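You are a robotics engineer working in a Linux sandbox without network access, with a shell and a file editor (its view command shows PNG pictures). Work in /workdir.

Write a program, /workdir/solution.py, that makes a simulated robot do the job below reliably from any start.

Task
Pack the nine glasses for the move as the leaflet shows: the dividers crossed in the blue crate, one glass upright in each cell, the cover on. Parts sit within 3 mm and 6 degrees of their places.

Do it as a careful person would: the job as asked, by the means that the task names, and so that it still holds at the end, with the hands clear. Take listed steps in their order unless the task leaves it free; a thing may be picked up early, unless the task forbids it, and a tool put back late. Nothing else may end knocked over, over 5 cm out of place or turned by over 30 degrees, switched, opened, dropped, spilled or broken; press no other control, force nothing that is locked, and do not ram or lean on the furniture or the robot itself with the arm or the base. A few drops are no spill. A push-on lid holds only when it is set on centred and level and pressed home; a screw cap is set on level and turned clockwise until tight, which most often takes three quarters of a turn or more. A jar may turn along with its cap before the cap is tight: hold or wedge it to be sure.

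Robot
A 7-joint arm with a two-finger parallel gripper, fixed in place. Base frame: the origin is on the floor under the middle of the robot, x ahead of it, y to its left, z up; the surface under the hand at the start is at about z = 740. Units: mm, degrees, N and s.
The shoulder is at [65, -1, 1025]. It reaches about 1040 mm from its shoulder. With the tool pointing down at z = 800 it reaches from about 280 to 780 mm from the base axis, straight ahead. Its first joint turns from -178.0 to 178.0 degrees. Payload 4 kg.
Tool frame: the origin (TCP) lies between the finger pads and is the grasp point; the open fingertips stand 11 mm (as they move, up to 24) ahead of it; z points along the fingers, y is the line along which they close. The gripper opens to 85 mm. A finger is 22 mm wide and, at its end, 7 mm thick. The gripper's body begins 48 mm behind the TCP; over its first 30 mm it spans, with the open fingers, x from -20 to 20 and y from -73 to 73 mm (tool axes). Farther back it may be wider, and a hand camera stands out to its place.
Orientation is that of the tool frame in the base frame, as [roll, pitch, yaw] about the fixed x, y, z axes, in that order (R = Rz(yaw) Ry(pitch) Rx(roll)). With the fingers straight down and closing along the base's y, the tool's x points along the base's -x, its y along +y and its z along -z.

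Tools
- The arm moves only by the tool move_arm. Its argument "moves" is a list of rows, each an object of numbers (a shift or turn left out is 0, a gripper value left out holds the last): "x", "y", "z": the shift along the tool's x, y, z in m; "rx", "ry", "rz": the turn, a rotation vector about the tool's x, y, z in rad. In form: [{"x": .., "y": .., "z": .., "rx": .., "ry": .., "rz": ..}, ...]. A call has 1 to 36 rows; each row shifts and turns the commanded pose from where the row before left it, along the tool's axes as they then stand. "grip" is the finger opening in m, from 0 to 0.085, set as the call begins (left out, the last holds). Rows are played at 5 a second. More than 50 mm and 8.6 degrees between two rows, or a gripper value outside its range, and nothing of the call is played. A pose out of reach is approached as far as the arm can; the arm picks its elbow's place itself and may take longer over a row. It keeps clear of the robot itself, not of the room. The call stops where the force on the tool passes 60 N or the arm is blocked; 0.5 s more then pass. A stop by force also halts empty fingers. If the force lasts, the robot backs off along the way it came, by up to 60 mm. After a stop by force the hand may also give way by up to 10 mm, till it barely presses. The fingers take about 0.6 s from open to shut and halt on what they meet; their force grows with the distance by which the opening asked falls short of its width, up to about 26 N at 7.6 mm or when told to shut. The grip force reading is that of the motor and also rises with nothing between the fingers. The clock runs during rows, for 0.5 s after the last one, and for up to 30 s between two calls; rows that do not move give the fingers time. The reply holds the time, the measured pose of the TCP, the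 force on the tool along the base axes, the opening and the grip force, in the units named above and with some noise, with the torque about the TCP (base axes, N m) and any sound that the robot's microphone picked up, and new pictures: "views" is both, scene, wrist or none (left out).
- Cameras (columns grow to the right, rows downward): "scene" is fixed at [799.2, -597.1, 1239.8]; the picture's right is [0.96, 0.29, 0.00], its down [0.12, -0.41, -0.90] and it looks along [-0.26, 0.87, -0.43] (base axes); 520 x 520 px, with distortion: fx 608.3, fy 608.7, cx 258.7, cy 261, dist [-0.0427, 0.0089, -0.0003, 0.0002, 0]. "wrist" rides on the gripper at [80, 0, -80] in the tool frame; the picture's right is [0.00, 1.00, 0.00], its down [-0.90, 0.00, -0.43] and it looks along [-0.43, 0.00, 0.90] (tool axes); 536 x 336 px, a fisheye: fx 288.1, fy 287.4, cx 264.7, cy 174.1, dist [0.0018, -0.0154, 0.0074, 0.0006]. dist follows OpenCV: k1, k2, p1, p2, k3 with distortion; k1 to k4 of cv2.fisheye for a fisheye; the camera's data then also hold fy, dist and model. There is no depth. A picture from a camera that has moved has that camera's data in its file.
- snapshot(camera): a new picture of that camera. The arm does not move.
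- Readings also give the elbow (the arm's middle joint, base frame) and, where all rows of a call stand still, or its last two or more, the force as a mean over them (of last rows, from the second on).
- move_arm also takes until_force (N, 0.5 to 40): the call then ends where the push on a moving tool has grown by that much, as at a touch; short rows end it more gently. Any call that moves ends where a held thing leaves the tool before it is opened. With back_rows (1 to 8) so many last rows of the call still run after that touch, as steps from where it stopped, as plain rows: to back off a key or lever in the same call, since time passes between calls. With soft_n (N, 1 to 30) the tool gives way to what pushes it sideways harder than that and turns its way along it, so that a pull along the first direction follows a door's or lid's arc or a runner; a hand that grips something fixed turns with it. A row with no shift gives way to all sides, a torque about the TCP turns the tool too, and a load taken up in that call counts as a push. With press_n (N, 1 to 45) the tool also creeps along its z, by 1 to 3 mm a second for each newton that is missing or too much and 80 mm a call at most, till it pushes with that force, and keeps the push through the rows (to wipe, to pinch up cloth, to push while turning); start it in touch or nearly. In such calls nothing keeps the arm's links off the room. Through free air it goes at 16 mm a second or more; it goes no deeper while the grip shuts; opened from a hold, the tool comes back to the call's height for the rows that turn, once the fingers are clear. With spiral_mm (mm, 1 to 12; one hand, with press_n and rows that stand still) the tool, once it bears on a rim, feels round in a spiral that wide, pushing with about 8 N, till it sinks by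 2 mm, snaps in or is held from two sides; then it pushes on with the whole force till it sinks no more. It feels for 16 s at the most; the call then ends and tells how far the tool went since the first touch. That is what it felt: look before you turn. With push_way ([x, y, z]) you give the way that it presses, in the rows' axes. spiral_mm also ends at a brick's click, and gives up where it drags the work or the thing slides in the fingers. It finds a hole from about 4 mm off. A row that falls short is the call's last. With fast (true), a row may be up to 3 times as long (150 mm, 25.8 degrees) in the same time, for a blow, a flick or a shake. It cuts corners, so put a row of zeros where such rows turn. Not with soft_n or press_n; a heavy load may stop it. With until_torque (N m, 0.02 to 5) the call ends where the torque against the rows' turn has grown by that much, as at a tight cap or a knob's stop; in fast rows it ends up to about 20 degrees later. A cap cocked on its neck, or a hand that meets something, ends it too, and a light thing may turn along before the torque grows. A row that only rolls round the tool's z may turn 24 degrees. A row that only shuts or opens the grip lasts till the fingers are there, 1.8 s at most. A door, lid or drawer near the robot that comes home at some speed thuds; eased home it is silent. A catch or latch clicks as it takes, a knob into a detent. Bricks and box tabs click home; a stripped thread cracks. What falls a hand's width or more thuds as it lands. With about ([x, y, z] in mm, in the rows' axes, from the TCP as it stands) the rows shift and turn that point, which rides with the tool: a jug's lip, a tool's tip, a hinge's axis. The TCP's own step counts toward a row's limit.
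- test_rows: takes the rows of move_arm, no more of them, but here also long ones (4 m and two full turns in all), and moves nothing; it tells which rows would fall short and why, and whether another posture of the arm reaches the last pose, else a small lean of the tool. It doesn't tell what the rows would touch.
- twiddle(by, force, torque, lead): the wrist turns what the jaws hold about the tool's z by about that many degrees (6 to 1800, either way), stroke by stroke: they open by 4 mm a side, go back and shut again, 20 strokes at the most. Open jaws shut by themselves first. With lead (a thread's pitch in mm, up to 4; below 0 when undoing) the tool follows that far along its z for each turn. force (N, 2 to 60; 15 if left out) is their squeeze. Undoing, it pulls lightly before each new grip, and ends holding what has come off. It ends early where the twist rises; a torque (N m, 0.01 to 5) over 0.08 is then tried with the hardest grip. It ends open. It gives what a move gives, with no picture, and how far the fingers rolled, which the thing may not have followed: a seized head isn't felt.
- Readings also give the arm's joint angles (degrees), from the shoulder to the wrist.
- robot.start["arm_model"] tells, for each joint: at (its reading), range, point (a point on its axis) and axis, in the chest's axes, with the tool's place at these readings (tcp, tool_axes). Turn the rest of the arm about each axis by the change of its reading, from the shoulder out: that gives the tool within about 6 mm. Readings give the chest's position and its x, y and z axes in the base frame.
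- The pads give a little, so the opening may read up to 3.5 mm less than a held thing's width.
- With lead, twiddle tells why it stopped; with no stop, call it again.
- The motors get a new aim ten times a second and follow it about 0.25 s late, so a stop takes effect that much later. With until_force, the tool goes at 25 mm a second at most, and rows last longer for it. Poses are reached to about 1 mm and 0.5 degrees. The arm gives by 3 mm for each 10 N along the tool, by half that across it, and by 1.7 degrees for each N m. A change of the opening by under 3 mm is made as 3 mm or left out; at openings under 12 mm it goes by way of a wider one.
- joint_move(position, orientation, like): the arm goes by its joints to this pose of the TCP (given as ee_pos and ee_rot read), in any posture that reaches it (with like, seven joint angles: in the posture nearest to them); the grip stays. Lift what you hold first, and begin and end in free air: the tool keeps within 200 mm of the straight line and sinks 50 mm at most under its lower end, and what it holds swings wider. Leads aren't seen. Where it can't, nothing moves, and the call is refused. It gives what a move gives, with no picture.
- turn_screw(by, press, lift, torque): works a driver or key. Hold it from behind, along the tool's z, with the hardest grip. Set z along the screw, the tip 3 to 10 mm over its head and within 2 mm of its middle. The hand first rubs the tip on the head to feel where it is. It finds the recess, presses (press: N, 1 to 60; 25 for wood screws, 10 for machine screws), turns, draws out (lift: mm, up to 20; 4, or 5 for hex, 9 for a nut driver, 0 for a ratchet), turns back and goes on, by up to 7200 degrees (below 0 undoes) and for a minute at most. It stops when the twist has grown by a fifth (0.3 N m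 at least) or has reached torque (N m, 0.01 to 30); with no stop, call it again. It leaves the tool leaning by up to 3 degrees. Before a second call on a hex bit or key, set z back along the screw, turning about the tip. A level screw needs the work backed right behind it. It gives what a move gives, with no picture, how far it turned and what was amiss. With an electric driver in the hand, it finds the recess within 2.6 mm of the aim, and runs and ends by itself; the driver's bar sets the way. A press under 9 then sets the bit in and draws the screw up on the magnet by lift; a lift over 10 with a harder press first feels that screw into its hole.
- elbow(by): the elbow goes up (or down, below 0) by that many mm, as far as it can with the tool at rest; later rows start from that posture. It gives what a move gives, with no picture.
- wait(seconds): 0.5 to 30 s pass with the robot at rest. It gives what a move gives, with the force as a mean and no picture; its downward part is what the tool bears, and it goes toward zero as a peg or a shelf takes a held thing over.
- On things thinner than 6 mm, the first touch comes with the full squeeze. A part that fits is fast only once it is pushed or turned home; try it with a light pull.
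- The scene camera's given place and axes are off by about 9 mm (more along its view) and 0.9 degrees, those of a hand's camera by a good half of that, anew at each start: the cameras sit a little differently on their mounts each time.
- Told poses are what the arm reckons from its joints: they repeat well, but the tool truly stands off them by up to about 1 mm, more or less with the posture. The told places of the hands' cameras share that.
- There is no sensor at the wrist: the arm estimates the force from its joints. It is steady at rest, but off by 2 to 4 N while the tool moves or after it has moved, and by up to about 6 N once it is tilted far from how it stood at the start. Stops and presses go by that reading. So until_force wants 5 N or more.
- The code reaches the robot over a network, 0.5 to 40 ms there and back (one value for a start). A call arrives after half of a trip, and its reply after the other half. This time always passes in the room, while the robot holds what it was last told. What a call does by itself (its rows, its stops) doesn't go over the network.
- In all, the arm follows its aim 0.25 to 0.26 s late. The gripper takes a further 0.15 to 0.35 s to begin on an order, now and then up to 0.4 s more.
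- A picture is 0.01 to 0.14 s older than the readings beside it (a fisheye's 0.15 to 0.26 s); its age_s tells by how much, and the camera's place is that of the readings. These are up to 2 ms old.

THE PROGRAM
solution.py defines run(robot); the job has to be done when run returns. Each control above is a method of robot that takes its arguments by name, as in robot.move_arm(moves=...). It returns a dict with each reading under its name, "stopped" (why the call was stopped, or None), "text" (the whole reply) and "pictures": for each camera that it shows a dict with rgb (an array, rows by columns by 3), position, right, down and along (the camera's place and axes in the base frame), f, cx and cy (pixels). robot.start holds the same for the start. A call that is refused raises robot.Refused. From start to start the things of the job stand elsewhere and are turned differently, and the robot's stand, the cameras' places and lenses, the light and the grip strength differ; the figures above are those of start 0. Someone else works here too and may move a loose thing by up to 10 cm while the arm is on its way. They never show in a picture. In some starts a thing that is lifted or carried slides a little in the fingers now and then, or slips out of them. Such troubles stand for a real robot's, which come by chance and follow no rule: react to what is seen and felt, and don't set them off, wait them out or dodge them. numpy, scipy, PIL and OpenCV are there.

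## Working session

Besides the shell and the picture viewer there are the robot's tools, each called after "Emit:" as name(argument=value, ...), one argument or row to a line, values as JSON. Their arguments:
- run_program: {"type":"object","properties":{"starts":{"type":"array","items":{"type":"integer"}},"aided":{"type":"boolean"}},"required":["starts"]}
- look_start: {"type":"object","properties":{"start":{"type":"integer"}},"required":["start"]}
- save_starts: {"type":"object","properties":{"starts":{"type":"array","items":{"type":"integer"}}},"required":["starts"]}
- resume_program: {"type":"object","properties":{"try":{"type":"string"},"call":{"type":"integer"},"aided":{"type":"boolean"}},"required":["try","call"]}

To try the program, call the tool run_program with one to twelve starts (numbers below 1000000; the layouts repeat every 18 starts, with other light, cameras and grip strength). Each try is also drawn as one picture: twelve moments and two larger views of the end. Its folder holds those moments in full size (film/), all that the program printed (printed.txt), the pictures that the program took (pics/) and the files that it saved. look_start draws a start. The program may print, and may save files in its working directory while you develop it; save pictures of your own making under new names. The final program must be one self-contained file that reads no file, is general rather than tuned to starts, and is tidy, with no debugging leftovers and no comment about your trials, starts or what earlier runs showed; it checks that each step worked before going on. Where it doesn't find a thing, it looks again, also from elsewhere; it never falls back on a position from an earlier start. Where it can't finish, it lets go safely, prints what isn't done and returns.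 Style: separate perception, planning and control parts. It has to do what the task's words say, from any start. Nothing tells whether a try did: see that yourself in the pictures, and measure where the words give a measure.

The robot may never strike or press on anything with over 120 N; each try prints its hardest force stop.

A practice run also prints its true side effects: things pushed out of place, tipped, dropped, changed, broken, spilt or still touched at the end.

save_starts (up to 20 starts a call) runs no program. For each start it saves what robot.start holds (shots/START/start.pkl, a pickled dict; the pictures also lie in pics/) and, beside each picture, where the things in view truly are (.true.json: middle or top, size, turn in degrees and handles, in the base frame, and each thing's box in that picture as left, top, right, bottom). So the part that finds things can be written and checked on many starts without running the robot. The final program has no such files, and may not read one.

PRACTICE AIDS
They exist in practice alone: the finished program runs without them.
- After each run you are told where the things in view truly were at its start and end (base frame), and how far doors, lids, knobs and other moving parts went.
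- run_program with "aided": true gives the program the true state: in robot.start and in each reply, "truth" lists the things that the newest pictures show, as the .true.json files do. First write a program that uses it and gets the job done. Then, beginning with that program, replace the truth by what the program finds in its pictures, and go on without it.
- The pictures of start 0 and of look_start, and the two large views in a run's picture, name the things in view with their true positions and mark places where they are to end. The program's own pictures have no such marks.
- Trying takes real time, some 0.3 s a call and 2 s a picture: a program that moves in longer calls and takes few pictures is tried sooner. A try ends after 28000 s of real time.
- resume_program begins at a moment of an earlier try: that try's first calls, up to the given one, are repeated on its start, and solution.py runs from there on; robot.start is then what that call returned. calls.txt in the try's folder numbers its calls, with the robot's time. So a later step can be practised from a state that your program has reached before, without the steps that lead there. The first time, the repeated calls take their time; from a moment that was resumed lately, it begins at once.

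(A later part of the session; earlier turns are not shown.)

```bash
cd /workdir/dev/parts; cat head.py consts.py geom.py shapes.py camera.py
```

```text
"""Packs nine glasses into a crate: two pairs of crossed dividers, one glass to each cell, then the cover."""

from contextlib import suppress
from functools import partial
from itertools import product

import cv2
import numpy as np
from scipy import ndimage
from scipy.optimize import differential_evolution, least_squares
from scipy.spatial.transform import Rotation

# Sizes of the kit, in mm.
TABLE_GUESS = 740.0
BOARD_THICKNESS = 12.0
RIM_HEIGHT, RIM_HALF, BASE_HALF = 52.4, 90.85, 93.0
LEDGE_DEPTH, LEDGE_HALF = 20.7, 99.75
FLOOR_DEPTH = 47.4
CELL_PITCH, GLASS_PITCH = 59.0, 59.3
DIVIDER_LENGTH, DIVIDER_HEIGHT, DIVIDER_THICKNESS, DIVIDER_CUT = 173.0, 50.0, 4.0, 4.0
GLASS_LIP, GLASS_RADIUS, GLASS_FOOT, GLASS_HEIGHT = 24.7, 24.4, 22.8, 77.5
COVER_HALF, COVER_HEIGHT, COVER_SEAT = 96.6, 56.0, 37.6
KNOB_RADIUS, KNOB_STEM, KNOB_HEIGHT = 18.45, 15.2, 28.0

# The room round the crate, in mm along its axes (x towards the rack), and what stands in it.
BENCH_LOW, BENCH_HIGH = np.array([-575.0, -600.0]), np.array([700.0, 280.0])
STAGE_MIDDLE, STAGE_HALF = np.array([-260.0, 0.0]), np.array([60.0, 100.0])
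CLEAR_HEIGHT = 44.0

# How far the parts are lifted, and how far over their seats they are lined up.
DIVIDER_RISE, DIVIDER_HOVER = CLEAR_HEIGHT + RIM_HEIGHT, DIVIDER_HEIGHT + 10
GLASS_HOVER = CLEAR_HEIGHT + FLOOR_DEPTH
COVER_HOVER = CLEAR_HEIGHT + COVER_HEIGHT - COVER_SEAT

# The leans of the fingers that a grasp may have, and the turns at which they fit between packed glasses.
TILTS, DIAGONALS = (0, 6, 12, 18), (45, 135, 225, 315)

# Finger openings for going round each part.
DIVIDER_OPENING, FLAT_OPENING, SCOOP_OPENING, GLASS_OPENING, END_OPENING, KNOB_OPENING = 18.0, 58.0, 66.0, 66.0, 85.0, 62.0

# How far a fallen divider is laid over the cover's edge, so that a finger can get under it.
OVERHANG = 19.0

# A divider's lower edges lie in shade, which makes it look lower than it is by this much.
SHADED_EDGE = 1.4

# Views of the crate for calibration (turn, distance, tilt, offset to the side), and spots to look down on.
CALIBRATION_VIEWS = [(120, 200, 25, 0), (60, 200, 0, 0), (0, 260, 25, 90), (0, 260, 25, -90), (-60, 200, 0, 0),
                     (-120, 200, 25, 0)]
RACK_SPOTS = [(130, -45), (250, -45)]
BENCH_SPOTS = [(260, -90), (200, 90), (0, -110), (-200, 90), (-260, -110), (-420, 90), (-460, -100)]
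# --------------------------------------------------------------------------------------
# Geometry
# --------------------------------------------------------------------------------------

UP = np.array([0.0, 0.0, 1.0])


def wrap(angle, period=360.0):
    return (angle + period / 2) % period - period / 2


def angle_of(vector):
    return np.degrees(np.arctan2(vector[1], vector[0]))


def unit(vector):
    return vector / np.linalg.norm(vector, axis=-1, keepdims=True)


def direction(angle):
    return turn_z(angle)[:, 0]


def turn_z(angle):
    c, s = np.cos(np.radians(angle)), np.sin(np.radians(angle))
    return np.array([[c, -s, 0], [s, c, 0], [0, 0, 1.0]])


def turn_by(degrees):
    return Rotation.from_rotvec(np.radians(degrees)).as_matrix()


class Pose:
    """A rigid placement: axes R and origin p."""

    def __init__(self, R, p):
        self.R, self.p = np.array(R, float), np.array(p, float)

    def __matmul__(self, other):
        return Pose(self.R @ other.R, self.R @ other.p + self.p)

    def __call__(self, points):
        return np.asarray(points, float) @ self.R.T + self.p

    def inverse(self):
        return Pose(self.R.T, -self.R.T @ self.p)

    def shifted(self, shift):
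        return Pose(self.R, self.p + shift)

    def raised(self, rise):
        return self.shifted(rise * UP)

    def at_height(self, z):
        return self.raised(z - self.p[2])

    def backed(self, distance):
        """For a tool pose: drawn back along the fingers."""
        return self.shifted(-distance * self.R[:, 2])

    def nudged(self, change):
        """Shifted by change[:3] along, and turned by change[3:] about, its own axes."""
        return self @ Pose(turn_by(change[3:]), change[:3])

    @property
    def angle(self):
        return np.degrees(Rotation.from_matrix(self.R).magnitude())

    @property
    def yaw(self):
        return angle_of(self.R[:, 0])

    @property
    def heading(self):
        """For a tool pose: the side on which the hand's camera stands."""
        return angle_of([self.R[0, 0] - self.R[1, 1], self.R[1, 0] + self.R[0, 1]])

    @property
    def lean(self):
        """For a tool pose: the turn that takes the fingers from straight down to where they point."""
        return Rotation.from_matrix(self.R @ tool_pose(self.p, self.heading).R.T).as_rotvec(degrees=True)


def level(point, yaw=0.0):
    return Pose(turn_z(yaw), point)


def tool_pose(point, heading, tilt=0.0):
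    """The tool pointing down, its fingers leaning towards the heading by tilt."""
    return Pose(turn_z(heading) @ np.diag([1.0, -1.0, -1.0]) @ turn_by([0, tilt, 0]), point)
# --------------------------------------------------------------------------------------
# Shapes of the parts and of the hand
# --------------------------------------------------------------------------------------

class Solid:
    """A convex body given as a stack of rings, whose outline can be looked for in pictures."""

    def __init__(self, rings, spacing, seams=True):
        rings = np.array(rings, float)
        self.corners = rings.reshape(-1, 3)
        self.middle = self.corners.mean(axis=0)
        after = np.roll(rings, -1, axis=1)
        sides = unit(np.cross(after[:-1] - rings[:-1], rings[1:] - rings[:-1]))
        sides *= np.sign(np.sum(sides * (rings[:-1] - self.middle), axis=-1, keepdims=True))
        cap = np.broadcast_to(unit(rings[-1].mean(axis=0) - rings[0].mean(axis=0)), sides[:1].shape)
        faces = np.concatenate([-cap, sides, cap])
        edges = [(rings, after, faces[:-1], faces[1:])]
        if seams:
            edges.append((rings[:-1], rings[1:], sides, np.roll(sides, 1, axis=1)))
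        samples = []
        for group in edges:
            for a, b, left, right in zip(*(part.reshape(-1, 3) for part in group)):
                length = np.linalg.norm(b - a)
                count = max(1, int(round(length / spacing)))
                samples += [(a + (b - a) * (k + 0.5) / count, (b - a) / length, left, right) for k in range(count)]
        self.points, self.tangents, self.left, self.right = np.array(samples).transpose(1, 0, 2)

    def outline(self, eye):
        """Points of the outline as seen from eye, with their tangents and outward directions."""
        sight = unit(self.points - eye)
        on = np.sum(sight * self.left, axis=1) * np.sum(sight * self.right, axis=1) < 0
        on &= np.abs(np.sum(sight * self.tangents, axis=1)) < 0.95
        outward = unit(np.cross(self.tangents[on], sight[on]))
        outward *= np.sign(np.sum(outward * (self.points[on] - self.middle), axis=1, keepdims=True))
        return self.points[on], self.tangents[on], outward


def rectangle(x, y, z):
    return [(x, y, z), (-x, y, z), (-x, -y, z), (x, -y, z)]


def square(half, z):
    return rectangle(half, half, z)


def circle(radius, z, count=48):
    angles = np.linspace(0, 2 * np.pi, count, endpoint=False)
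    return np.column_stack([radius * np.cos(angles), radius * np.sin(angles), np.full(count, float(z))])


def divider_face(y):
    x, z, cut = DIVIDER_LENGTH / 2, DIVIDER_HEIGHT / 2, DIVIDER_CUT
    half = [(x - cut, -z), (x, cut - z), (x, z - cut), (x - cut, z)]
    return [(side * a, y, side * b) for side in (1, -1) for a, b in half]


CRATE = Solid([square(BASE_HALF, -RIM_HEIGHT), square(LEDGE_HALF, -LEDGE_DEPTH - 6),
               square(LEDGE_HALF, -LEDGE_DEPTH), square(RIM_HALF, 0)], 4.0, seams=False)
DIVIDER = Solid([divider_face(-DIVIDER_THICKNESS / 2), divider_face(DIVIDER_THICKNESS / 2)], 1.3)
DIVIDER_TOP = Solid([rectangle(DIVIDER_LENGTH / 2 - 2, DIVIDER_THICKNESS / 2, DIVIDER_HEIGHT / 2 - depth)
                     for depth in (2.3, 2)], 1.3, seams=False)
GLASS = Solid([circle(GLASS_FOOT, -GLASS_HEIGHT / 2), circle(GLASS_RADIUS, GLASS_HEIGHT / 2)], 2.5)
GLASS_RIM = Solid([circle(GLASS_LIP, GLASS_HEIGHT / 2 - 0.3), circle(GLASS_LIP, GLASS_HEIGHT / 2)], 2.5, seams=False)
COVER = Solid([square(COVER_HALF, -COVER_HEIGHT), square(COVER_HALF, 0)], 4.0)
KNOB = Solid([circle(KNOB_STEM, 0), circle(KNOB_RADIUS, KNOB_HEIGHT - 8), circle(KNOB_RADIUS, KNOB_HEIGHT - 3.4),
              circle(KNOB_STEM, KNOB_HEIGHT)], 2.5, seams=False)


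def fingertip(opening):
    """How far the fingertips stand ahead of the tool's origin."""
    return np.sqrt(57.15 ** 2 - (opening / 2 - 5.1) ** 2) - 32.3


def hand_boxes(opening):
    """The hand as boxes (low corner, high corner) in the tool's frame; the fingers come first."""
    half, tip = opening / 2, fingertip(opening)
    right = np.array([[(-11, half, tip - 37), (11, half + 7, tip)],
                      [(-13.5, half, tip - 50), (13.5, half + 16, tip - 32)],
                      [(-19.5, half, tip - 62), (19.5, half + 24, tip - 41)],
                      [(-19.5, half / 2, -50), (19.5, half + 31, tip - 52)]])
    left = np.where([False, True, False], -right[:, ::-1], right)
    body = [[(-20, -half - 31, -80), (20, half + 31, -48)], [(-46, -46, -310), (46, 46, -80)],
            [(-65, -20, -105), (-20, 20, -55)], [(40, -20, -110), (100, 20, -66)],
            [(40, -48, -165), (92, 48, -130)]]
    return np.concatenate([right, left, body])
# --------------------------------------------------------------------------------------
# Perception: pictures and the fitting of outlines
# --------------------------------------------------------------------------------------

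def told_pose(picture):
    axes = np.column_stack([picture["right"], picture["down"], picture["along"]])
    return Pose(Rotation.from_matrix(axes).as_matrix(), picture["position"])


class View:
    """One picture, split into colour channels, with the camera and the hand as they stood.

    seat is the camera's told place on the tool; mount is how far it truly sits off that place.
    """

    def __init__(self, picture, seat, opening, mount):
        self.told = told_pose(picture)
        self.fisheye = picture["model"] == "fisheye"
        self.focal = np.array([picture["f"], picture["fy"]])
        self.centre = np.array([picture["cx"], picture["cy"]])
        self.dist = np.array(picture["dist"])
        self.tool, self.opening = self.told @ seat.inverse(), opening
        self.camera = self.told.nudged(mount) if self.fisheye else self.told
        red, green, blue = balanced(picture["rgb"]).transpose(2, 0, 1)
        self.light = (red + green + blue) / 3
        self.green = green - (red + blue) / 2
        self.blue = blue - red
        self.brown = red - blue
        self.size = np.array(red.shape[::-1])

    def share(self, channel, blur=1.0):
        """A colour channel as a share of the brightness."""
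        return cv2.GaussianBlur(getattr(self, channel), (0, 0), blur) / (cv2.GaussianBlur(self.light, (0, 0), blur) + 15)

    def project(self, points):
        q = (np.asarray(points) - self.camera.p) @ self.camera.R
        r = np.hypot(q[..., 0], q[..., 1]) + 1e-9
        return q[..., :2] * (self.bend(np.arctan2(r, q[..., 2])) / r)[..., None] * self.focal + self.centre

    def bend(self, angle):
        """Distance from the picture's centre, in focal lengths, of a ray at this angle to the axis."""
        k = self.dist
        if self.fisheye:
            s = np.minimum(angle, 1.4) ** 2
            return angle * (1 + s * (k[0] + s * (k[1] + s * (k[2] + s * k[3]))))
        r = np.tan(np.minimum(angle, 1.0))
        return r * (1 + r * r * (k[0] + r * r * k[1]))

    def rays(self, pixels):
        q = (np.asarray(pixels, float) - self.centre) / self.focal
        r = np.hypot(q[..., 0], q[..., 1]) + 1e-9
        angles = np.linspace(0, 1.4 if self.fisheye else 0.9, 600)
        angle = np.interp(r, self.bend(angles), angles)
        local = np.concatenate([q * (np.sin(angle) / r)[..., None], np.cos(angle)[..., None]], axis=-1)
        return local @ self.camera.R.T

    def on_level(self, pixels, z):
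        """Where the rays through these pixels meet the height z."""
        rays = self.rays(pixels)
        return self.camera.p + rays * ((z - self.camera.p[2]) / np.minimum(rays[..., 2:], -1e-3))

    def inside(self, pixels, margin=3):
        return np.all((pixels >= margin) & (pixels <= self.size - 1 - margin), axis=-1)

    def hidden(self, points, margin=1.0):
        """Which of these points the fingers hide."""
        to_tool = self.tool.inverse()
        eye = to_tool(self.camera.p)
        sight = to_tool(points) - eye
        sight = np.where(np.abs(sight) < 1e-6, 1e-6, sight)
        hit = np.zeros(sight.shape[:-1], bool)
        for low, high in hand_boxes(self.opening)[:9]:
            a, b = (low - margin - eye) / sight, (high + margin - eye) / sight
            near, far = np.minimum(a, b).max(axis=-1), np.maximum(a, b).min(axis=-1)
            hit |= (near < far) & (near > 0) & (near < 1)
        return hit

    def sees(self, points):
        return self.inside(self.project(points)) & ~self.hidden(points)

    def covered(self, bodies):
        """The part of the picture that convex bodies take up, each given by points on it."""
        mask = np.zeros(self.size[::-1], np.uint8)
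        for points in bodies:
            outline = np.clip(self.project(points), -2000, 2000)
            cv2.fillConvexPoly(mask, cv2.convexHull(outline.astype(np.int32)), 1)
        return mask > 0

    def read(self, image, points):
        """An image's values at points that lie beyond the hand; not a number where they are out of sight."""
        coarse = np.mgrid[2:self.size[0]:4, 2:self.size[1]:4].T
        blocked = self.hidden(self.camera.p + 400 * self.rays(coarse), 2.0)
        pixels = self.project(points)
        seen = self.inside(pixels) & (sample(blocked.astype(np.float32), (pixels - 2) / 4) == 0)
        return np.where(seen, sample(image, pixels), np.nan)


def balanced(rgb):
    """The picture with its grey surfaces made neutral and its exposure evened out a little."""
    rgb = np.asarray(rgb, np.float32)
    pixels = cv2.blur(rgb, (3, 3))[::3, ::3].reshape(-1, 3)
    pixels = pixels[(pixels.min(axis=1) > 20) & (pixels.max(axis=1) < 245)]
    casts, cast = np.log(pixels / pixels[:, 1:2]), np.zeros(3, np.float32)
    for tolerance in (0.25, 0.15, 0.1, 0.1):
        grey = casts[np.abs(casts - cast).max(axis=1) < tolerance]
        if len(grey) > 200:
            cast = np.median(grey, axis=0)
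    return rgb * np.exp(-cast)


def sample(image, pixels):
    return ndimage.map_coordinates(image, [pixels[..., 1], pixels[..., 0]], order=1, mode="nearest")


def grid(frame, half_x, half_y, step):
    """Points on the frame's plane, in rows along its x axis."""
    x, y = np.meshgrid(np.arange(-half_x, half_x + 0.1, step), np.arange(-half_y, half_y + 0.1, step))
    return frame(np.stack([x, y, 0 * x], axis=-1))


def agreed(layers, least=2):
    """The lowest value that the views give for each point, or zero if too few of them see it."""
    layers = np.array(layers)
    seen = np.isfinite(layers)
    return np.where(seen.sum(axis=0) >= least, np.where(seen, layers, np.inf).min(axis=0), 0).astype(np.float32)


# For each channel: the least fall across a part's outline that counts as an edge, per pixel.
LEAST_FALL = {"blue": 4.0, "brown": 4.0, "green": 1.3, "light": 2.5}


class Edges:
    """The places in one view where the outline of a part was found near where it was expected."""

    def __init__(self, view, solid, channel, pose, reach):
        points, tangents, outward = solid.outline(pose.inverse()(view.camera.p))
        seen = view.sees(pose(points))
        points, tangents, outward = points[seen], tangents[seen], outward[seen]
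        pixels = view.project(pose(points))
        along = unit(view.project(pose(points + 0.1 * tangents)) - pixels)
        across = along[:, ::-1] * [1, -1]
        across *= np.sign(np.sum(across * (view.project(pose(points + 0.1 * outward)) - pixels), axis=1, keepdims=True))
        steps = np.arange(-reach - 3, reach + 3.01, 0.5)
        lines = pixels[:, None] + steps[:, None] * across[:, None]
        profile = sum(sample(getattr(view, channel), lines + side * along[:, None]) for side in (-1, 0, 1)) / 3
        fall = -2 * ndimage.gaussian_filter1d(profile, 1.8, axis=1, order=1, mode="nearest")
        if channel == "light":
            fall = np.abs(fall)
        peaks = (fall >= np.roll(fall, 1, axis=1)) & (fall > np.roll(fall, -1, axis=1)) & (np.abs(steps) <= reach)
        peaks &= (fall > LEAST_FALL[channel]) & view.inside(lines, 2)
        if channel in ("blue", "brown"):
            peaks &= np.roll(profile, 4, axis=1) > 2 * LEAST_FALL[channel]
            peaks &= np.roll(profile, -5, axis=1) < 0.5 * np.roll(profile, 4, axis=1)
        found = peaks.any(axis=1)
        best = np.argmax(peaks * fall * np.exp(-0.5 * (steps / reach) ** 2), axis=1)[found]
        before, at, after = (fall[found][np.arange(len(best)), best + k] for k in (-1, 0, 1))
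        offset = steps[best] + 0.25 * (before - after) / (before - 2 * at + after - 1e-9)
        self.view, self.expected = view, len(points)
        self.points, self.across = points[found], across[found]
        self.pixels = pixels[found] + offset[:, None] * self.across

    def misses(self, pose):
        return np.sum((self.view.project(pose(self.points)) - self.pixels) * self.across, axis=1)


class Fit:
    """Moves a part from a guess until its outline lies on the edges in the views.

    slack tells how far the guess may be off, along and about the part's own axes (mm, degrees; 0 fixes it).
    match is the share of the visible outline that ends on an edge, for the piece in view that fits worst.
    """

    def __init__(self, views, parts, guess, slack, reaches=(8, 4, 2)):
        slack = np.asarray(slack, float)
        free = np.eye(6)[slack > 0] * slack

        def errors(values):
            pose = guess.nudged(values @ free)
            misses = np.concatenate([edge.misses(pose) for edge in edges]) / scale
            return np.r_[np.sign(misses) * np.sqrt(np.log1p(misses ** 2)) * scale, values]

        values, self.pose = np.zeros(len(free)), guess
        for reach in reaches:
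            edges = [Edges(view, solid, channel, self.pose, reach) for view in views for solid, channel in parts]
            scale = max(1.0, reach / 4)
            values = least_squares(errors, values, max_nfev=12, x_scale="jac").x
            self.pose = guess.nudged(values @ free)
        self.edges = edges
        counts = [(np.sum(np.exp(-0.5 * edge.misses(self.pose) ** 2)), edge.expected) for edge in edges]
        counts = np.reshape(counts, (len(views), len(parts), 2)).sum(axis=0)
        self.match = min((hits / expected for hits, expected in counts if expected >= 15), default=0.0)
```

```bash
cd /workdir/dev/parts; cat crate.py dividers.py glasses.py cover.py
```

```text
# --------------------------------------------------------------------------------------
# Perception: the crate, which also serves to calibrate the hand's camera
# --------------------------------------------------------------------------------------

def patches(mask, least):
    """The pixels of each connected patch of a mask, the largest first."""
    count, labels, stats, _ = cv2.connectedComponentsWithStats(mask.astype(np.uint8))
    order = [k for k in 1 + np.argsort(-stats[1:, cv2.CC_STAT_AREA]) if stats[k, cv2.CC_STAT_AREA] >= least]
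    return [np.argwhere(labels == k)[:, ::-1] for k in order]


def over_crate(points, crate):
    return np.abs(crate.inverse()(points)[..., :2]).max(axis=-1) < RIM_HALF


def spot_crate(view, rim):
    """Roughly where the largest blue thing in a view stands."""
    blue = patches(view.share("blue") > 0.4, 400)
    return view.on_level(blue[0], rim - 20).mean(axis=0) + 20 * UP if blue else None


def find_crate(view, rim):
    """The middle of the crate's rim and its turn, in a view from above."""
    for pixels in patches(view.share("blue") > 0.3, 2000)[:2]:
        middle, sides, angle = cv2.minAreaRect(view.on_level(pixels, rim - 10)[:, :2].astype(np.float32))
        if 160 < min(sides) and max(sides) < 240:
            fit = Fit([view], [(CRATE, "blue")], level([*middle, rim], angle), (20, 20, 15, 0, 0, 10), (14, 8, 4, 2))
            if fit.match > 0.5:
                return fit.pose
    return None


def calibrate(views, crate):
    """The camera's true seat on the hand and the crate's pose, from views of it all round."""
    slack = np.array([6, 6, 6, 0.6, 0.6, 0.6, 30, 30, 5, 10])

    def place(values):
        values = values * slack
        for view in views:
            view.camera = view.told.nudged(values[:6])
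        return values[:6], crate @ level(values[6:9], values[9])

    def errors(values):
        pose = place(values)[1]
        misses = np.concatenate([edge.misses(pose) for edge in edges]) / scale
        return np.r_[np.sign(misses) * np.sqrt(np.log1p(misses ** 2)) * scale, values]

    values = np.zeros(len(slack))
    for reach in (22, 12, 6, 3, 2):
        pose = place(values)[1]
        edges = [Edges(view, CRATE, "blue", pose, reach) for view in views]
        scale = max(0.5, reach / 4)
        values = least_squares(errors, values, max_nfev=15, x_scale="jac").x
    mount, pose = place(values)
    matches = [np.sum(np.abs(edge.misses(pose)) < 1.0) / max(edge.expected, 20) for edge in edges]
    return mount, pose, np.array(matches)


def refit_crate(views, crate, least=0.3):
    """The crate, which has a little play in its stops, as it stands in new views."""
    fit = Fit(views, [(CRATE, "blue")], crate, (1.5, 1.5, 0, 0, 0, 0.5), (5, 2))
    return fit.pose if fit.match > least else None
# --------------------------------------------------------------------------------------
# Perception: the dividers
# --------------------------------------------------------------------------------------

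def on_edge(divider):
    return abs(divider.R[2, 1]) < 0.14


def find_dividers(views, crate):
    """The dividers that stand on edge beside the crate, square to it."""
    top = crate.p[2] - RIM_HEIGHT + DIVIDER_HEIGHT
    found = []
    for yaw in (crate.yaw, crate.yaw + 90):
        points = grid(level(crate.p, yaw).at_height(top), 400, 400, 1.0)
        brown = agreed([view.read(view.brown, points) for view in views])
        strip, end = cv2.blur(brown, (int(DIVIDER_LENGTH), 3)), cv2.blur(brown, (20, 3))
        beside = np.maximum(np.roll(strip, 6, axis=0), np.roll(strip, -6, axis=0))
        beyond = np.maximum(np.roll(end, 100, axis=1), np.roll(end, -100, axis=1))
        score = strip - np.maximum(beside, beyond)
        while score.max() > 12:
            row, column = np.unravel_index(score.argmax(), score.shape)
            found.append((score.max(), level(points[row, column], yaw).raised(-DIVIDER_HEIGHT / 2)))
            score[max(row - 12, 0):row + 13, max(column - 150, 0):column + 151] = 0
    best = max((score for score, _ in found), default=0)
    return [pose for score, pose in found if score > 0.45 * best and not over_crate(pose.p, crate)]


def find_stray_divider(views, near, others, board):
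    """A divider in any attitude near a point: the one that best accounts for the brown that the others leave."""
    face = np.array(list(product(np.linspace(-84, 84, 9), [0], np.linspace(-23, 23, 4))))
    bodies = [other(DIVIDER.points * [1.02, 1.6, 1.04]) for other in others]
    gains = []
    for view in views:
        brown = np.clip(view.share("brown") / 0.2 - 0.75, 0, 1) * (view.share("green") > -0.2)
        gains.append(ndimage.gaussian_filter(brown * np.where(view.covered(bodies), 2.4, 3.0) - 2, 1.0))

    def placed(values):
        """Axes and middles for columns of x, y, height of the lowest corner, yaw, pitch and roll."""
        axes = Rotation.from_euler("ZYX", values[3:].T, degrees=True).as_matrix()
        return axes, values[:3].T - (axes[:, 2] @ DIVIDER.corners.T).min(axis=1, keepdims=True) * UP

    def cost(values):
        axes, middles = placed(values)
        points = face @ axes.transpose(0, 2, 1) + middles[:, None]
        facing = [0.5 + np.abs(np.sum(axes[..., 1] * unit(middles - view.camera.p), axis=1)) for view in views]
        gain = [sample(image, view.project(points)).mean(axis=1) for view, image in zip(views, gains)]
        return -np.mean(np.multiply(facing, gain), axis=0)

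    bounds = [(x - 100, x + 100) for x in near[:2]] + [(board - 12, board + 58), (-90, 90), (-25, 25), (-100, 100)]
    best = differential_evolution(cost, bounds, strategy="rand1bin", maxiter=250, popsize=100, tol=0, polish=False,
                                  mutation=(0.3, 0.7), recombination=0.9, updating="deferred", vectorized=True)
    axes, middles = placed(best.x[:, None])
    fit = Fit(views, [(DIVIDER, "brown")], Pose(axes[0], middles[0]), (3, 3, 3, 5, 3, 3), (6, 3, 2))
    known = any(np.linalg.norm(fit.pose.p - other.p) < 6 for other in others)
    return fit.pose.raised(SHADED_EDGE) if fit.match > 0.5 and not known else None


def slots_up(views, divider):
    """Whether the top edge of a divider is notched at the places of its slots."""
    along = np.arange(-75.0, 75.1, 0.5)
    points = divider(np.outer(along, [1, 0, 0]) + (DIVIDER_HEIGHT / 2 - 8 * abs(divider.R[2, 1])) * UP)
    edge = agreed([view.read(view.brown, points) for view in views], least=1)
    dips = [edge[np.abs(along - slot) < 6].min() for slot in (-CELL_PITCH / 2, CELL_PITCH / 2)]
    return bool(np.mean(dips) < 0.65 * np.median(edge))


def fit_divider(views, guess):
    """Fits a divider whose height is known."""
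    return Fit(views, [(DIVIDER, "brown")], guess, (3, 2, 0, 0, 0, 1.5), (12, 5, 2))


def fit_flat_divider(views, guess):
    return Fit(views, [(DIVIDER, "brown")], guess, (3, 0.5, 3, 0, 2, 0), (12, 5, 2))


def fit_divider_top(views, guess):
    """Fits the top edge of a divider, with its height and slope, to views from two sides."""
    return Fit(views, [(DIVIDER_TOP, "brown")], guess, (0, 2, 4, 0, 3, 2), (8, 4, 2))
# --------------------------------------------------------------------------------------
# Perception: the glasses
# --------------------------------------------------------------------------------------

def lying_pose(point, angle):
    """A glass on its side with its mouth towards the angle; its x axis points up."""
    taper = np.degrees((GLASS_RADIUS - GLASS_FOOT) / GLASS_HEIGHT)
    axes = np.column_stack([UP, np.cross(direction(angle), UP), direction(angle)])
    return Pose(axes @ turn_by([0, taper, 0]), point)


def stands(glass):
    return abs(glass.R[2, 2]) > 0.7


def fit_glass(views, guess, board, slack, reaches, trust=0.0):
    """Fits a glass that rests on the board or on the table.

    Its taper tells which way a lying one points; the guess is overruled only by a match that is better by trust.
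    """
    if stands(guess):
        guesses, rise, free = [guess], GLASS_HEIGHT / 2, (slack, slack, 0, 0, 0, 0)
    else:
        guesses = [lying_pose(guess.p, angle_of(guess.R[:, 2]) + turn) for turn in (0, 180)]
        rise, free = (GLASS_RADIUS + GLASS_FOOT) / 2, (0, slack, slack, slack, 0, 0)
    fits = [Fit(views, [(GLASS, "green")], pose.at_height(floor + rise), free, reaches)
            for pose in guesses for floor in (board, board - BOARD_THICKNESS)]
    return max(fits, key=lambda fit: fit.match + trust * (fit.pose.R[:, 2] @ guess.R[:, 2] > 0))


def glass_mask(view):
    """Where a view shows green glass, with the highlights on it filled in."""
    green = (view.share("green") > 0.075).astype(np.uint8)
    closed = cv2.morphologyEx(green, cv2.MORPH_CLOSE, np.ones((5, 5), np.uint8))
    return ndimage.binary_fill_holes(closed).astype(np.float32)


def find_glasses(views, crate):
    """The glasses outside the crate, standing or lying, from the space that is green in all views."""
    board, step = crate.p[2] - RIM_HEIGHT, 3.0
    points = grid(crate.at_height(board), 690, 300, step)
    outside = ~over_crate(points, crate)
    masks = [(view, glass_mask(view)) for view in views]
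    low, middle, high = (outside * agreed([view.read(mask, points + rise * UP) for view, mask in masks], least)
                         for rise, least in ((18, 2), (40, 2), (62, 1)))
    x, y = np.meshgrid(*[np.arange(-15, 16) * step] * 2)
    shapes = [(np.minimum(low, np.minimum(middle, high)), np.hypot(x, y) < 23, None)]
    for angle in range(0, 180, 10):
        c, s, _ = direction(angle)
        shapes.append((low, (np.abs(x * c + y * s) < 39) & (np.abs(y * c - x * s) < 24), crate.yaw + angle))
    scores = np.array([cv2.filter2D(image, -1, shape / shape.sum()) for image, shape, _ in shapes])
    scores[0] += 0.2 * (scores[0] > 0.6)
    fits = []
    while scores.max() > 0.7 and len(fits) < 40:
        kind, row, column = np.unravel_index(scores.argmax(), scores.shape)
        point, angle = points[row, column], shapes[kind][2]
        fit = fit_glass(views, level(point) if angle is None else lying_pose(point, angle), board, 8, (6, 3, 2))
        fits.append(fit)
        if fit.match > 0.7:
            scores[:, np.linalg.norm((points - fit.pose.p)[..., :2], axis=-1) < 42] = 0
        near = np.linalg.norm(points - point, axis=-1) < 12
        scores[slice(1) if angle is None else slice(1, None), near] = 0
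    found = []
    for fit in sorted(fits, key=lambda fit: -fit.match):
        if fit.match > 0.5 and all(np.linalg.norm(fit.pose.p - other.p) > 42 for other in found):
            found.append(fit.pose)
    return found


def fit_rim(views, guess):
    """Fits the rim of a glass that stands in a cell."""
    return Fit(views, [(GLASS_RIM, "green")], guess, (3, 3, 0, 0, 0, 0), (8, 4, 2))


def stray_glass(view, glasses, around):
    """Whether there is green near a point that none of the known glasses accounts for."""
    known = view.covered(glass(GLASS.corners * 1.2) for glass in glasses)
    pixels = np.argwhere((view.share("green") > 0.11) & ~known)[:, ::-1]
    return np.sum(np.linalg.norm(view.on_level(pixels, around[2]) - around, axis=1) < 100) > 300


def fit_resting_glass(views, guess):
    """Fits a glass that rests at a known height between the fingers."""
    if stands(guess):
        return Fit(views, [(GLASS, "green"), (GLASS_RIM, "green")], guess, (3, 3, 0, 0, 0, 0), (12, 5, 2))
    return Fit(views, [(GLASS, "green")], guess, (0, 3, 3, 2, 0, 0), (12, 5, 2))


def fit_held_glass(views, guess):
    """Fits a glass between pads that close along its y axis; it counts as slid only if that fits clearly better."""
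    parts = [(GLASS, "green"), (GLASS_RIM, "green")]
    still = Fit(views, parts, guess, (1, 0, 1, 0, 1, 0), (3, 2))
    slid = Fit(views, parts, guess, (3, 0, 3, 0, 4, 0), (12, 5, 2))
    return slid if slid.match > still.match + 0.08 else still
# --------------------------------------------------------------------------------------
# Perception: the cover
# --------------------------------------------------------------------------------------

def fit_cover(views, guess, slack, reaches):
    return Fit(views, [(COVER, "light"), (KNOB, "blue")], guess, slack, reaches)


def find_cover(views, crate):
    """The middle of the cover's top face and its turn, starting from its blue knob."""
    board, step = crate.p[2] - RIM_HEIGHT, 3.0
    masks = [(view.share("blue") > 0.25).astype(np.float32) for view in views]
    radius = np.hypot(*np.meshgrid(*[np.arange(-15, 16) * step] * 2))
    knob, around = radius < KNOB_RADIUS - 2, (radius > KNOB_RADIUS + 12) & (radius < 45)
    spots = []
    for rise in (0, 17, 34, 51):
        points = grid(crate.at_height(board + COVER_HEIGHT + KNOB_HEIGHT - 4 + rise), 690, 400, step)
        blue = agreed([view.read(mask, points) for view, mask in zip(views, masks)])
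        score = cv2.filter2D(blue, -1, knob / knob.sum() - 2 * around / around.sum())
        spots.append((score.max(), points.reshape(-1, 3)[score.argmax()] + (4 - KNOB_HEIGHT) * UP))
    for score, point in sorted(spots, key=lambda spot: -spot[0]):
        if score > 0.5:
            near = sorted(views, key=lambda view: np.linalg.norm(view.project(point) - view.centre))[:2]
            fit = max((fit_cover(near, level(point, yaw), (8, 8, 8, 3, 3, 8), (10, 5, 2)) for yaw in range(0, 90, 10)),
                      key=lambda fit: fit.match)
            if fit.match > 0.5:
                return fit.pose
    return None


def fit_held_cover(views, guess):
    return Fit(views, [(COVER, "light")], guess, (3, 3, 3, 3, 3, 3), (14, 6, 2))
```

```bash
cd /workdir/dev/parts; cat plan.py control.py
```

```text
# --------------------------------------------------------------------------------------
# Planning: the places of the parts, and grasps that the arm can reach with room to spare
# --------------------------------------------------------------------------------------

# The places in the crate's frame. Each divider's place tells whether its slots point up; the cells go row by row.
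DIVIDER_SEATS = [(level([0, 0, DIVIDER_HEIGHT / 2 - FLOOR_DEPTH], yaw) @ level([0, side * CELL_PITCH / 2, 0]), yaw == 0)
                 for yaw in (0, -90) for side in (1, -1)]
GLASS_SEATS = [level([i * GLASS_PITCH, j * GLASS_PITCH, GLASS_HEIGHT / 2 - FLOOR_DEPTH])
               for j in (1, 0, -1) for i in (-1, 0, 1)]
COVER_PLACE = level([0, 0, COVER_SEAT])


def lying_frame(divider, flip):
    """For a fallen divider: z out of its upper face, y towards its top edge or, flipped, towards the other."""
    y, z = divider.R[:, 2] * (-1 if flip else 1), divider.R[:, 1] * np.copysign(1, divider.R[2, 1])
    return Pose(np.column_stack([np.cross(y, z), y, z]), divider.p)


def lift(part, below, crate):
    """How far a part has to rise for its underside, so far below its origin, to clear everything."""
    return max(crate.p[2] + CLEAR_HEIGHT + below - part.p[2], 30)


def clearance(tool, opening, obstacles, crate):
    """The least room between the hand and the obstacle points or the ends of the bench."""
    boxes = hand_boxes(opening)
    local = tool.inverse()(obstacles)
    gaps = np.maximum(np.maximum(boxes[:, None, 0] - local, local - boxes[:, None, 1]), 0)
    corners = np.array([boxes[:, pick, [0, 1, 2]] for pick in np.ndindex(2, 2, 2)]).reshape(-1, 3)
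    corners = (crate.inverse() @ tool)(corners)[:, :2]
    return min(np.linalg.norm(gaps, axis=-1).min(), (corners - BENCH_LOW).min(), (BENCH_HIGH - corners).min())


class Planner:
    """Chooses among tool poses by the arm's reach, the turn of its wrist and the room round the hand."""

    def __init__(self, start):
        model = start["arm_model"]
        joints = np.array(model["point"])
        self.shoulder = np.array(start["chest position"]) + [*joints[0, :2], joints[1, 2]]
        self.hand_length = np.linalg.norm(model["tcp"] - joints[5])
        self.upper_arm, self.forearm = np.linalg.norm(joints[[3, 5]] - joints[[1, 3]], axis=1)

    def bearing(self, point):
        """Direction of a point as seen from the arm's first joint."""
        return angle_of(point - self.shoulder)

    def wrist_turn(self, tool):
        """How far the hand is turned from pointing its camera away from the robot."""
        return wrap(tool.heading - self.bearing(tool.p))

    def stretch(self, tool):
        return np.linalg.norm(tool.backed(self.hand_length).p - self.shoulder) / (self.upper_arm + self.forearm)

    def wrist_angles(self, tool):
        """The angles of the last three joints, from the hand back, with the elbow held up."""
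        reach = tool.backed(self.hand_length).p - self.shoulder
        length = np.linalg.norm(reach)
        drop = np.arccos(np.clip((length ** 2 + self.forearm ** 2 - self.upper_arm ** 2) / (2 * length * self.forearm), -1, 1))
        forearm = tool_pose(reach, angle_of(reach), np.degrees(np.arccos(-reach[2] / length) - drop))
        return np.abs(Rotation.from_matrix(tool.R.T @ forearm.R).as_euler("ZYZ", degrees=True))

    def reachable(self, tool):
        roll, bend, twist = self.wrist_angles(tool)
        wrist_free = abs(self.wrist_turn(tool)) < 152 and roll < 170 and bend > 15 and twist < 115
        return wrist_free and 0.37 < self.stretch(tool) < 0.95

    def outwards(self, point, angle, period):
        """Of the headings that differ from an angle by whole periods, the one that points most away from the robot."""
        return self.bearing(point) + wrap(angle - self.bearing(point), period)

    def viewpoint(self, target, distance, heading, tilt, seat):
        """The tool pose from which the hand's camera looks at a point, drawn in as far as the reach asks."""
        tool = tool_pose(np.zeros(3), heading, tilt)
        tool = tool.shifted(target - (tool @ seat)([0, 0, distance]))
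        for _ in range(30):
            if self.stretch(tool) > 0.93:
                tool = tool.shifted(-10 * direction(self.bearing(tool.p)))
            elif self.stretch(tool) < 0.42:
                tool = tool.shifted(10 * direction(self.bearing(tool.p)))
        return tool

    def cost(self, tools, rise, opening=None, obstacles=None, crate=None):
        """How ill these poses suit the arm, if it also has to rise from them; infinite if they will not do."""
        if not all(self.reachable(tool) and self.reachable(tool.raised(rise)) for tool in tools):
            return np.inf
        room = 20 if obstacles is None else min(clearance(tool, opening, obstacles, crate) for tool in tools)
        if room < 2:
            return np.inf
        return 25 * max(12 - room, 0) + max(self.wrist_angles(tool) @ [0.5, 0, 0.3] for tool in tools)

    @staticmethod
    def cheapest(options):
        cost, choice = min(options, key=lambda option: option[0], default=(np.inf, None))
        return choice if np.isfinite(cost) else None

    def turned_seat(self, crate, seat, held, turns, hover):
        """Of the turns of a part that fill its place equally well, the one that suits the wrist."""
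        seats = [seat @ level(np.zeros(3), turn) for turn in turns]
        return self.cheapest((self.cost([crate @ seat @ held.inverse()], hover), seat) for seat in seats)

    def divider_grasp(self, divider, obstacles, crate, opening=DIVIDER_OPENING, depths=(8, -4, -12)):
        """By the top edge between the slots, as far towards one end as fits, so that the camera sees that end."""
        options = []
        for heading, tilt, depth in product((0, 180), TILTS, depths):
            point = (12 - tilt / 3) * direction(heading) + (DIVIDER_HEIGHT / 2 - depth) * UP
            grasp = divider @ tool_pose(point, heading, tilt)
            cost = self.cost([grasp], DIVIDER_RISE, opening, obstacles, crate)
            options.append((cost + 8 * tilt - 25 * depth, grasp))
        return self.cheapest(options)

    def righting(self, divider, obstacles, crate):
        """For a divider that leans on another: a way over that one's top on which the fingers tip it upright."""
        upright = level(divider([0, 0, -DIVIDER_HEIGHT / 2]), divider.yaw).raised(DIVIDER_HEIGHT / 2)
        grasp = self.divider_grasp(upright, obstacles, crate, depths=(-14,))
        tops = crate.p[2] - RIM_HEIGHT + DIVIDER_HEIGHT
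        if grasp is None or divider.R[2, 2] < 0.6 or divider([0, 0, DIVIDER_HEIGHT / 2])[2] < tops + 3.5:
            return None
        tips = grasp([(x, 0, fingertip(DIVIDER_OPENING)) for x in (-11, 11)])
        lowest = tops + 1.5 + grasp.p[2] - tips[:, 2].min()
        swings = [DIVIDER_HEIGHT * (unit(UP + s * (divider.R[:, 2] - UP)) - UP) for s in np.linspace(1, 0, 5)]
        return [grasp.shifted(swing).at_height(max(grasp.p[2] + swing[2], lowest)) for swing in swings]

    def scooping(self, flat, cover, obstacles, crate):
        """For a divider that overhangs the cover: a grasp with one finger under it, and how it will sit in the hand."""
        spot = cover.inverse()(flat([0, DIVIDER_HEIGHT / 2 - OVERHANG + 5, 0]))
        if spot[2] < -5 or np.abs(spot[:2]).max() < COVER_HALF:
            return None
        options = []
        for slope in (30, 40):
            edge = flat @ Pose(turn_by([slope - 90, 0, 0]), [0, DIVIDER_HEIGHT / 2, -DIVIDER_THICKNESS / 2])
            taken = edge @ level([0, 2.5 - SCOOP_OPENING / 2, -DIVIDER_HEIGHT / 2])
            if grasp := self.divider_grasp(taken, obstacles, crate, SCOOP_OPENING, depths=(-4.5,)):
                cost = self.cost([grasp, grasp.backed(60)], 20, SCOOP_OPENING, obstacles, crate)
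                options.append((cost + 5 * slope, (grasp, grasp.inverse() @ taken @ level([0, 0, -6]))))
        return self.cheapest(options)

    def laying_out(self, flat, cover, obstacles, crate):
        """For a fallen divider: a grasp across its long edges, and the pose that lays it on an edge of the cover."""
        spot = [0, COVER_HALF + OVERHANG - DIVIDER_HEIGHT / 2, DIVIDER_THICKNESS / 2]
        places = [cover @ level(np.zeros(3), side) @ level(np.add(spot, [shift, 0, 0]))
                  for side, shift in product((0, 90, 180, 270), (0, -35, 35))]
        places = [place for place in places if self.scooping(place, cover, obstacles, crate)]
        options = []
        for place, heading, tilt in product(places, (0, 180), range(0, 45, 6)):
            tip = [0, 0, 11 * np.sin(np.radians(tilt)) - DIVIDER_THICKNESS / 2 - 0.5 - tilt / 12]
            grip = tool_pose(tip, heading, tilt).backed(fingertip(DIVIDER_HEIGHT))
            cost = max(self.cost([flat @ grip], lift(flat, 5, crate), FLAT_OPENING, obstacles, crate),
                       self.cost([place @ grip], 45, FLAT_OPENING, obstacles, crate))
            options.append((cost + 8 * tilt + np.linalg.norm(place.p - cover.p), (flat @ grip, place @ grip)))
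        return self.cheapest(options) if flat.R[2, 2] > 0.85 else None

    def dragging(self, flat, obstacles, crate):
        """For a fallen divider that lies close to something: a way for the shut fingers that drags it clear."""
        beside = level(flat.p, flat.yaw).inverse()(obstacles)
        beside = beside[np.abs(beside[:, 0]) < 40, 1]
        shift = max(range(-25, 26, 5), key=lambda y: np.abs(beside - y).min(initial=50) - abs(y) / 10)
        options = []
        for turn, tilt in product((0, 90, 180, 270), TILTS):
            press = tool_pose(flat.p, flat.yaw + turn, tilt).backed(fingertip(0))
            way = [press, press.shifted(shift * direction(flat.yaw + 90))]
            options.append((self.cost(way, 50, 0, obstacles, crate) + 8 * tilt, way))
        return self.cheapest(options) if shift else None

    def glass_grasp(self, glass, seat, obstacles, crate):
        """From above, just under the rim, with the fingers where the neighbours leave most room."""
        options = []
        for tilt in TILTS:
            grip = tool_pose([0, 0, GLASS_HEIGHT / 2 - 12 + tilt / 9], 0, tilt).backed(10)
            if self.turned_seat(crate, seat, grip.inverse(), DIAGONALS, GLASS_HOVER + 10) is not None:
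                for turn in np.arange(0, 360, 7.5):
                    grasp = level(glass.p, crate.yaw + turn) @ grip
                    rise = lift(glass, GLASS_HEIGHT / 2, crate)
                    options.append((self.cost([grasp], rise, GLASS_OPENING, obstacles, crate) + 8 * tilt, grasp))
        return self.cheapest(options)

    def standing_up(self, glass, obstacles, crate):
        """For a glass that lies on the stage: a slanted grasp, and its upright pose after a quarter turn."""
        if np.any(np.abs(crate.inverse()(glass.p)[:2] - STAGE_MIDDLE) > STAGE_HALF + 20):
            return None
        heading = angle_of(-glass.R[:, 2])
        grasp = tool_pose(glass([4, 0, 8]), heading, 48)
        upright = level(glass.p, heading).at_height(crate.p[2] - RIM_HEIGHT + GLASS_HEIGHT / 2)
        tools = [grasp, upright @ glass.inverse() @ grasp]
        tools += [tool.backed(60) for tool in tools]
        return (grasp, upright) if np.isfinite(self.cost(tools, 20, GLASS_OPENING, obstacles, crate)) else None

    def bringing_over(self, glass, obstacles, crate):
        """For a lying glass: a grasp across it or by its ends, its opening, and a pose to lay it on the stage."""
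        height = crate.p[2] - RIM_HEIGHT + (GLASS_RADIUS + GLASS_FOOT) / 2
        places = []
        for shift in sorted(np.ndindex(3, 5), key=lambda k: abs(k[0] - 1) + abs(k[1] - 2)):
            spot = crate([*(STAGE_MIDDLE + STAGE_HALF * (np.array(shift) / [1, 2] - 1)), 0])
            if np.linalg.norm((obstacles - spot)[:, :2], axis=1).min() > 70:
                for turn in (0, 20, -20, 90, -90):
                    place = lying_pose(spot, crate.yaw + turn).at_height(height)
                    ready = self.standing_up(place, obstacles, crate) is not None
                    places.append((place, len(places) + abs(turn) + 400 * (not ready)))
            if sum(extra < 400 for _, extra in places) >= 4:
                break
        options, rise = [], lift(glass, GLASS_RADIUS, crate)
        for turn, tilt in product((0, 90, 180, 270), TILTS):
            opening = END_OPENING if turn % 180 else GLASS_OPENING - 4
            grasp = tool_pose(glass.p, angle_of(glass.R[:, 2]) + turn, tilt).backed(10)
            if np.isfinite(self.cost([grasp], rise, opening, obstacles, crate)):
                for place, extra in places:
                    cost = self.cost([grasp, place @ glass.inverse() @ grasp], rise, opening, obstacles, crate)
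                    options.append((cost + extra + 8 * tilt + 150 * bool(turn % 180), (grasp, opening, place)))
        return self.cheapest(options)

    def cover_grasp(self, cover, crate):
        """By the knob, with the fingers leaning outwards as far as the reach asks."""
        heading, rise = self.bearing(cover.p) - cover.yaw, lift(cover, COVER_HEIGHT, crate)
        for tilt in range(0, 50, 5):
            grasp = cover @ tool_pose([0, 0, KNOB_HEIGHT + min(tilt / 10, 2)], heading, tilt)
            if self.stretch(grasp.raised(rise)) < 0.93:
                return grasp
        return None
# --------------------------------------------------------------------------------------
# Control: the arm
# --------------------------------------------------------------------------------------

class Setback(Exception):
    """A step did not go as planned; it may be tried again."""


class Arm:
    """Moves the tool to poses given in the base frame, and takes pictures."""

    def __init__(self, robot, planner):
        self.robot, self.planner = robot, planner
        self.note(robot.start)
        self.seat = self.pose.inverse() @ told_pose(robot.start["pictures"]["wrist"])
        self.mount = np.zeros(6)
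        self.width = None

    def note(self, reply):
        self.pose = Pose(Rotation.from_euler("xyz", reply["ee_rot"], degrees=True).as_matrix(), reply["ee_pos"])
        self.opening = reply["opening"]
        self.last_joint = reply["joint angles"][-1]
        self.stopped = reply["stopped"]

    def rows(self, start, goal, step):
        """Rows from one pose to another; the hand turns the way that its last joint allows.

        With a part in it, the hand's lean turns along, so that the part stays level. Empty, it leans
        over by the shortest way, which keeps the wrist from straightening.
        """
        planner = self.planner
        wound = planner.wrist_turn(start)
        if abs(wound) > 160:
            wound = self.last_joint + wrap(wound - self.last_joint)
        turn = planner.wrist_turn(goal) - wound + wrap(planner.bearing(goal.p) - planner.bearing(start.p))
        swing = 0 if self.width is None else turn
        lean = turn_z(-swing) @ goal.lean - start.lean
        count = int(max(np.linalg.norm(goal.p - start.p) / step, (abs(turn) + np.linalg.norm(lean)) / 7.5)) + 1
        weights = np.ones(count) if count < 3 else np.r_[0.5, np.ones(count - 1), 0.5]
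        rows, last = [], start
        for s in np.cumsum(weights) / weights.sum():
            upright = tool_pose(start.p + s * (goal.p - start.p), start.heading + s * turn)
            pose = Pose(turn_by(turn_z(s * swing) @ (start.lean + s * lean)) @ upright.R, upright.p)
            change = last.inverse() @ pose
            values = np.r_[change.p / 1000, Rotation.from_matrix(change.R).as_rotvec()]
            rows.append(dict(zip(("x", "y", "z", "rx", "ry", "rz"), map(float, values))))
            last = pose
        return rows

    def play(self, goals, step, rest, **options):
        """Goes through the poses in straight lines; tells whether the move was stopped."""
        rows, last = [], self.pose
        for goal in goals:
            rows += self.rows(last, goal, step)
            last = goal
        rows += [{"x": 0.0}] * rest
        for first in range(0, len(rows), 36):
            self.note(self.robot.move_arm(moves=rows[first:first + 36], **options))
            if self.stopped:
                break
        stopped = self.stopped
        if self.width is not None:
            if stopped:
                self.note(self.robot.wait(seconds=0.5))
            if self.opening < self.width - min(self.width / 2, 6):
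                self.width = None
                raise Setback("the part slipped out of the fingers")
        return bool(stopped)

    def move(self, *goals, step=40.0, rest=2, **options):
        if self.play(goals, step, rest, **options):
            raise Setback("a move through free air was stopped")

    def touch(self, goal):
        """Goes slowly towards a pose; tells whether it met something."""
        return self.play([goal], 5.0, 0, until_force=8)

    def settle(self, goal, tolerance=0.3):
        """Goes to a pose nearby and trims away what the tool is still off it."""
        for _ in range(4):
            error = self.pose.inverse() @ goal
            if np.linalg.norm(error.p) < tolerance and error.angle < tolerance:
                return
            self.move(goal, step=20.0)
        if np.linalg.norm(self.pose.p - goal.p) > 2:
            raise Setback("the arm cannot reach the pose")

    def travel(self, goal, height, opening=None):
        """Goes to a pose by way of a safe height."""
        if self.pose.p[2] < height - 5:
            self.move(self.pose.at_height(height), step=25.0, rest=0)
        way = [goal.at_height(height)] if goal.p[2] < height - 5 else []
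        self.move(*way, goal, rest=3, **({} if opening is None else {"grip": opening / 1000}))

    def open(self, opening):
        self.width = None
        self.move(rest=1, grip=opening / 1000)
        self.move()

    def shut(self, width):
        """Shuts the fingers on a part of about this width."""
        self.open(0.0)
        if not -min(width / 2, 4) < self.opening - width < 3:
            raise Setback("the fingers did not close on the part")
        self.width = self.opening

    def view(self, camera="wrist"):
        return View(self.robot.snapshot(camera=camera)["pictures"][camera], self.seat, self.opening, self.mount)
```

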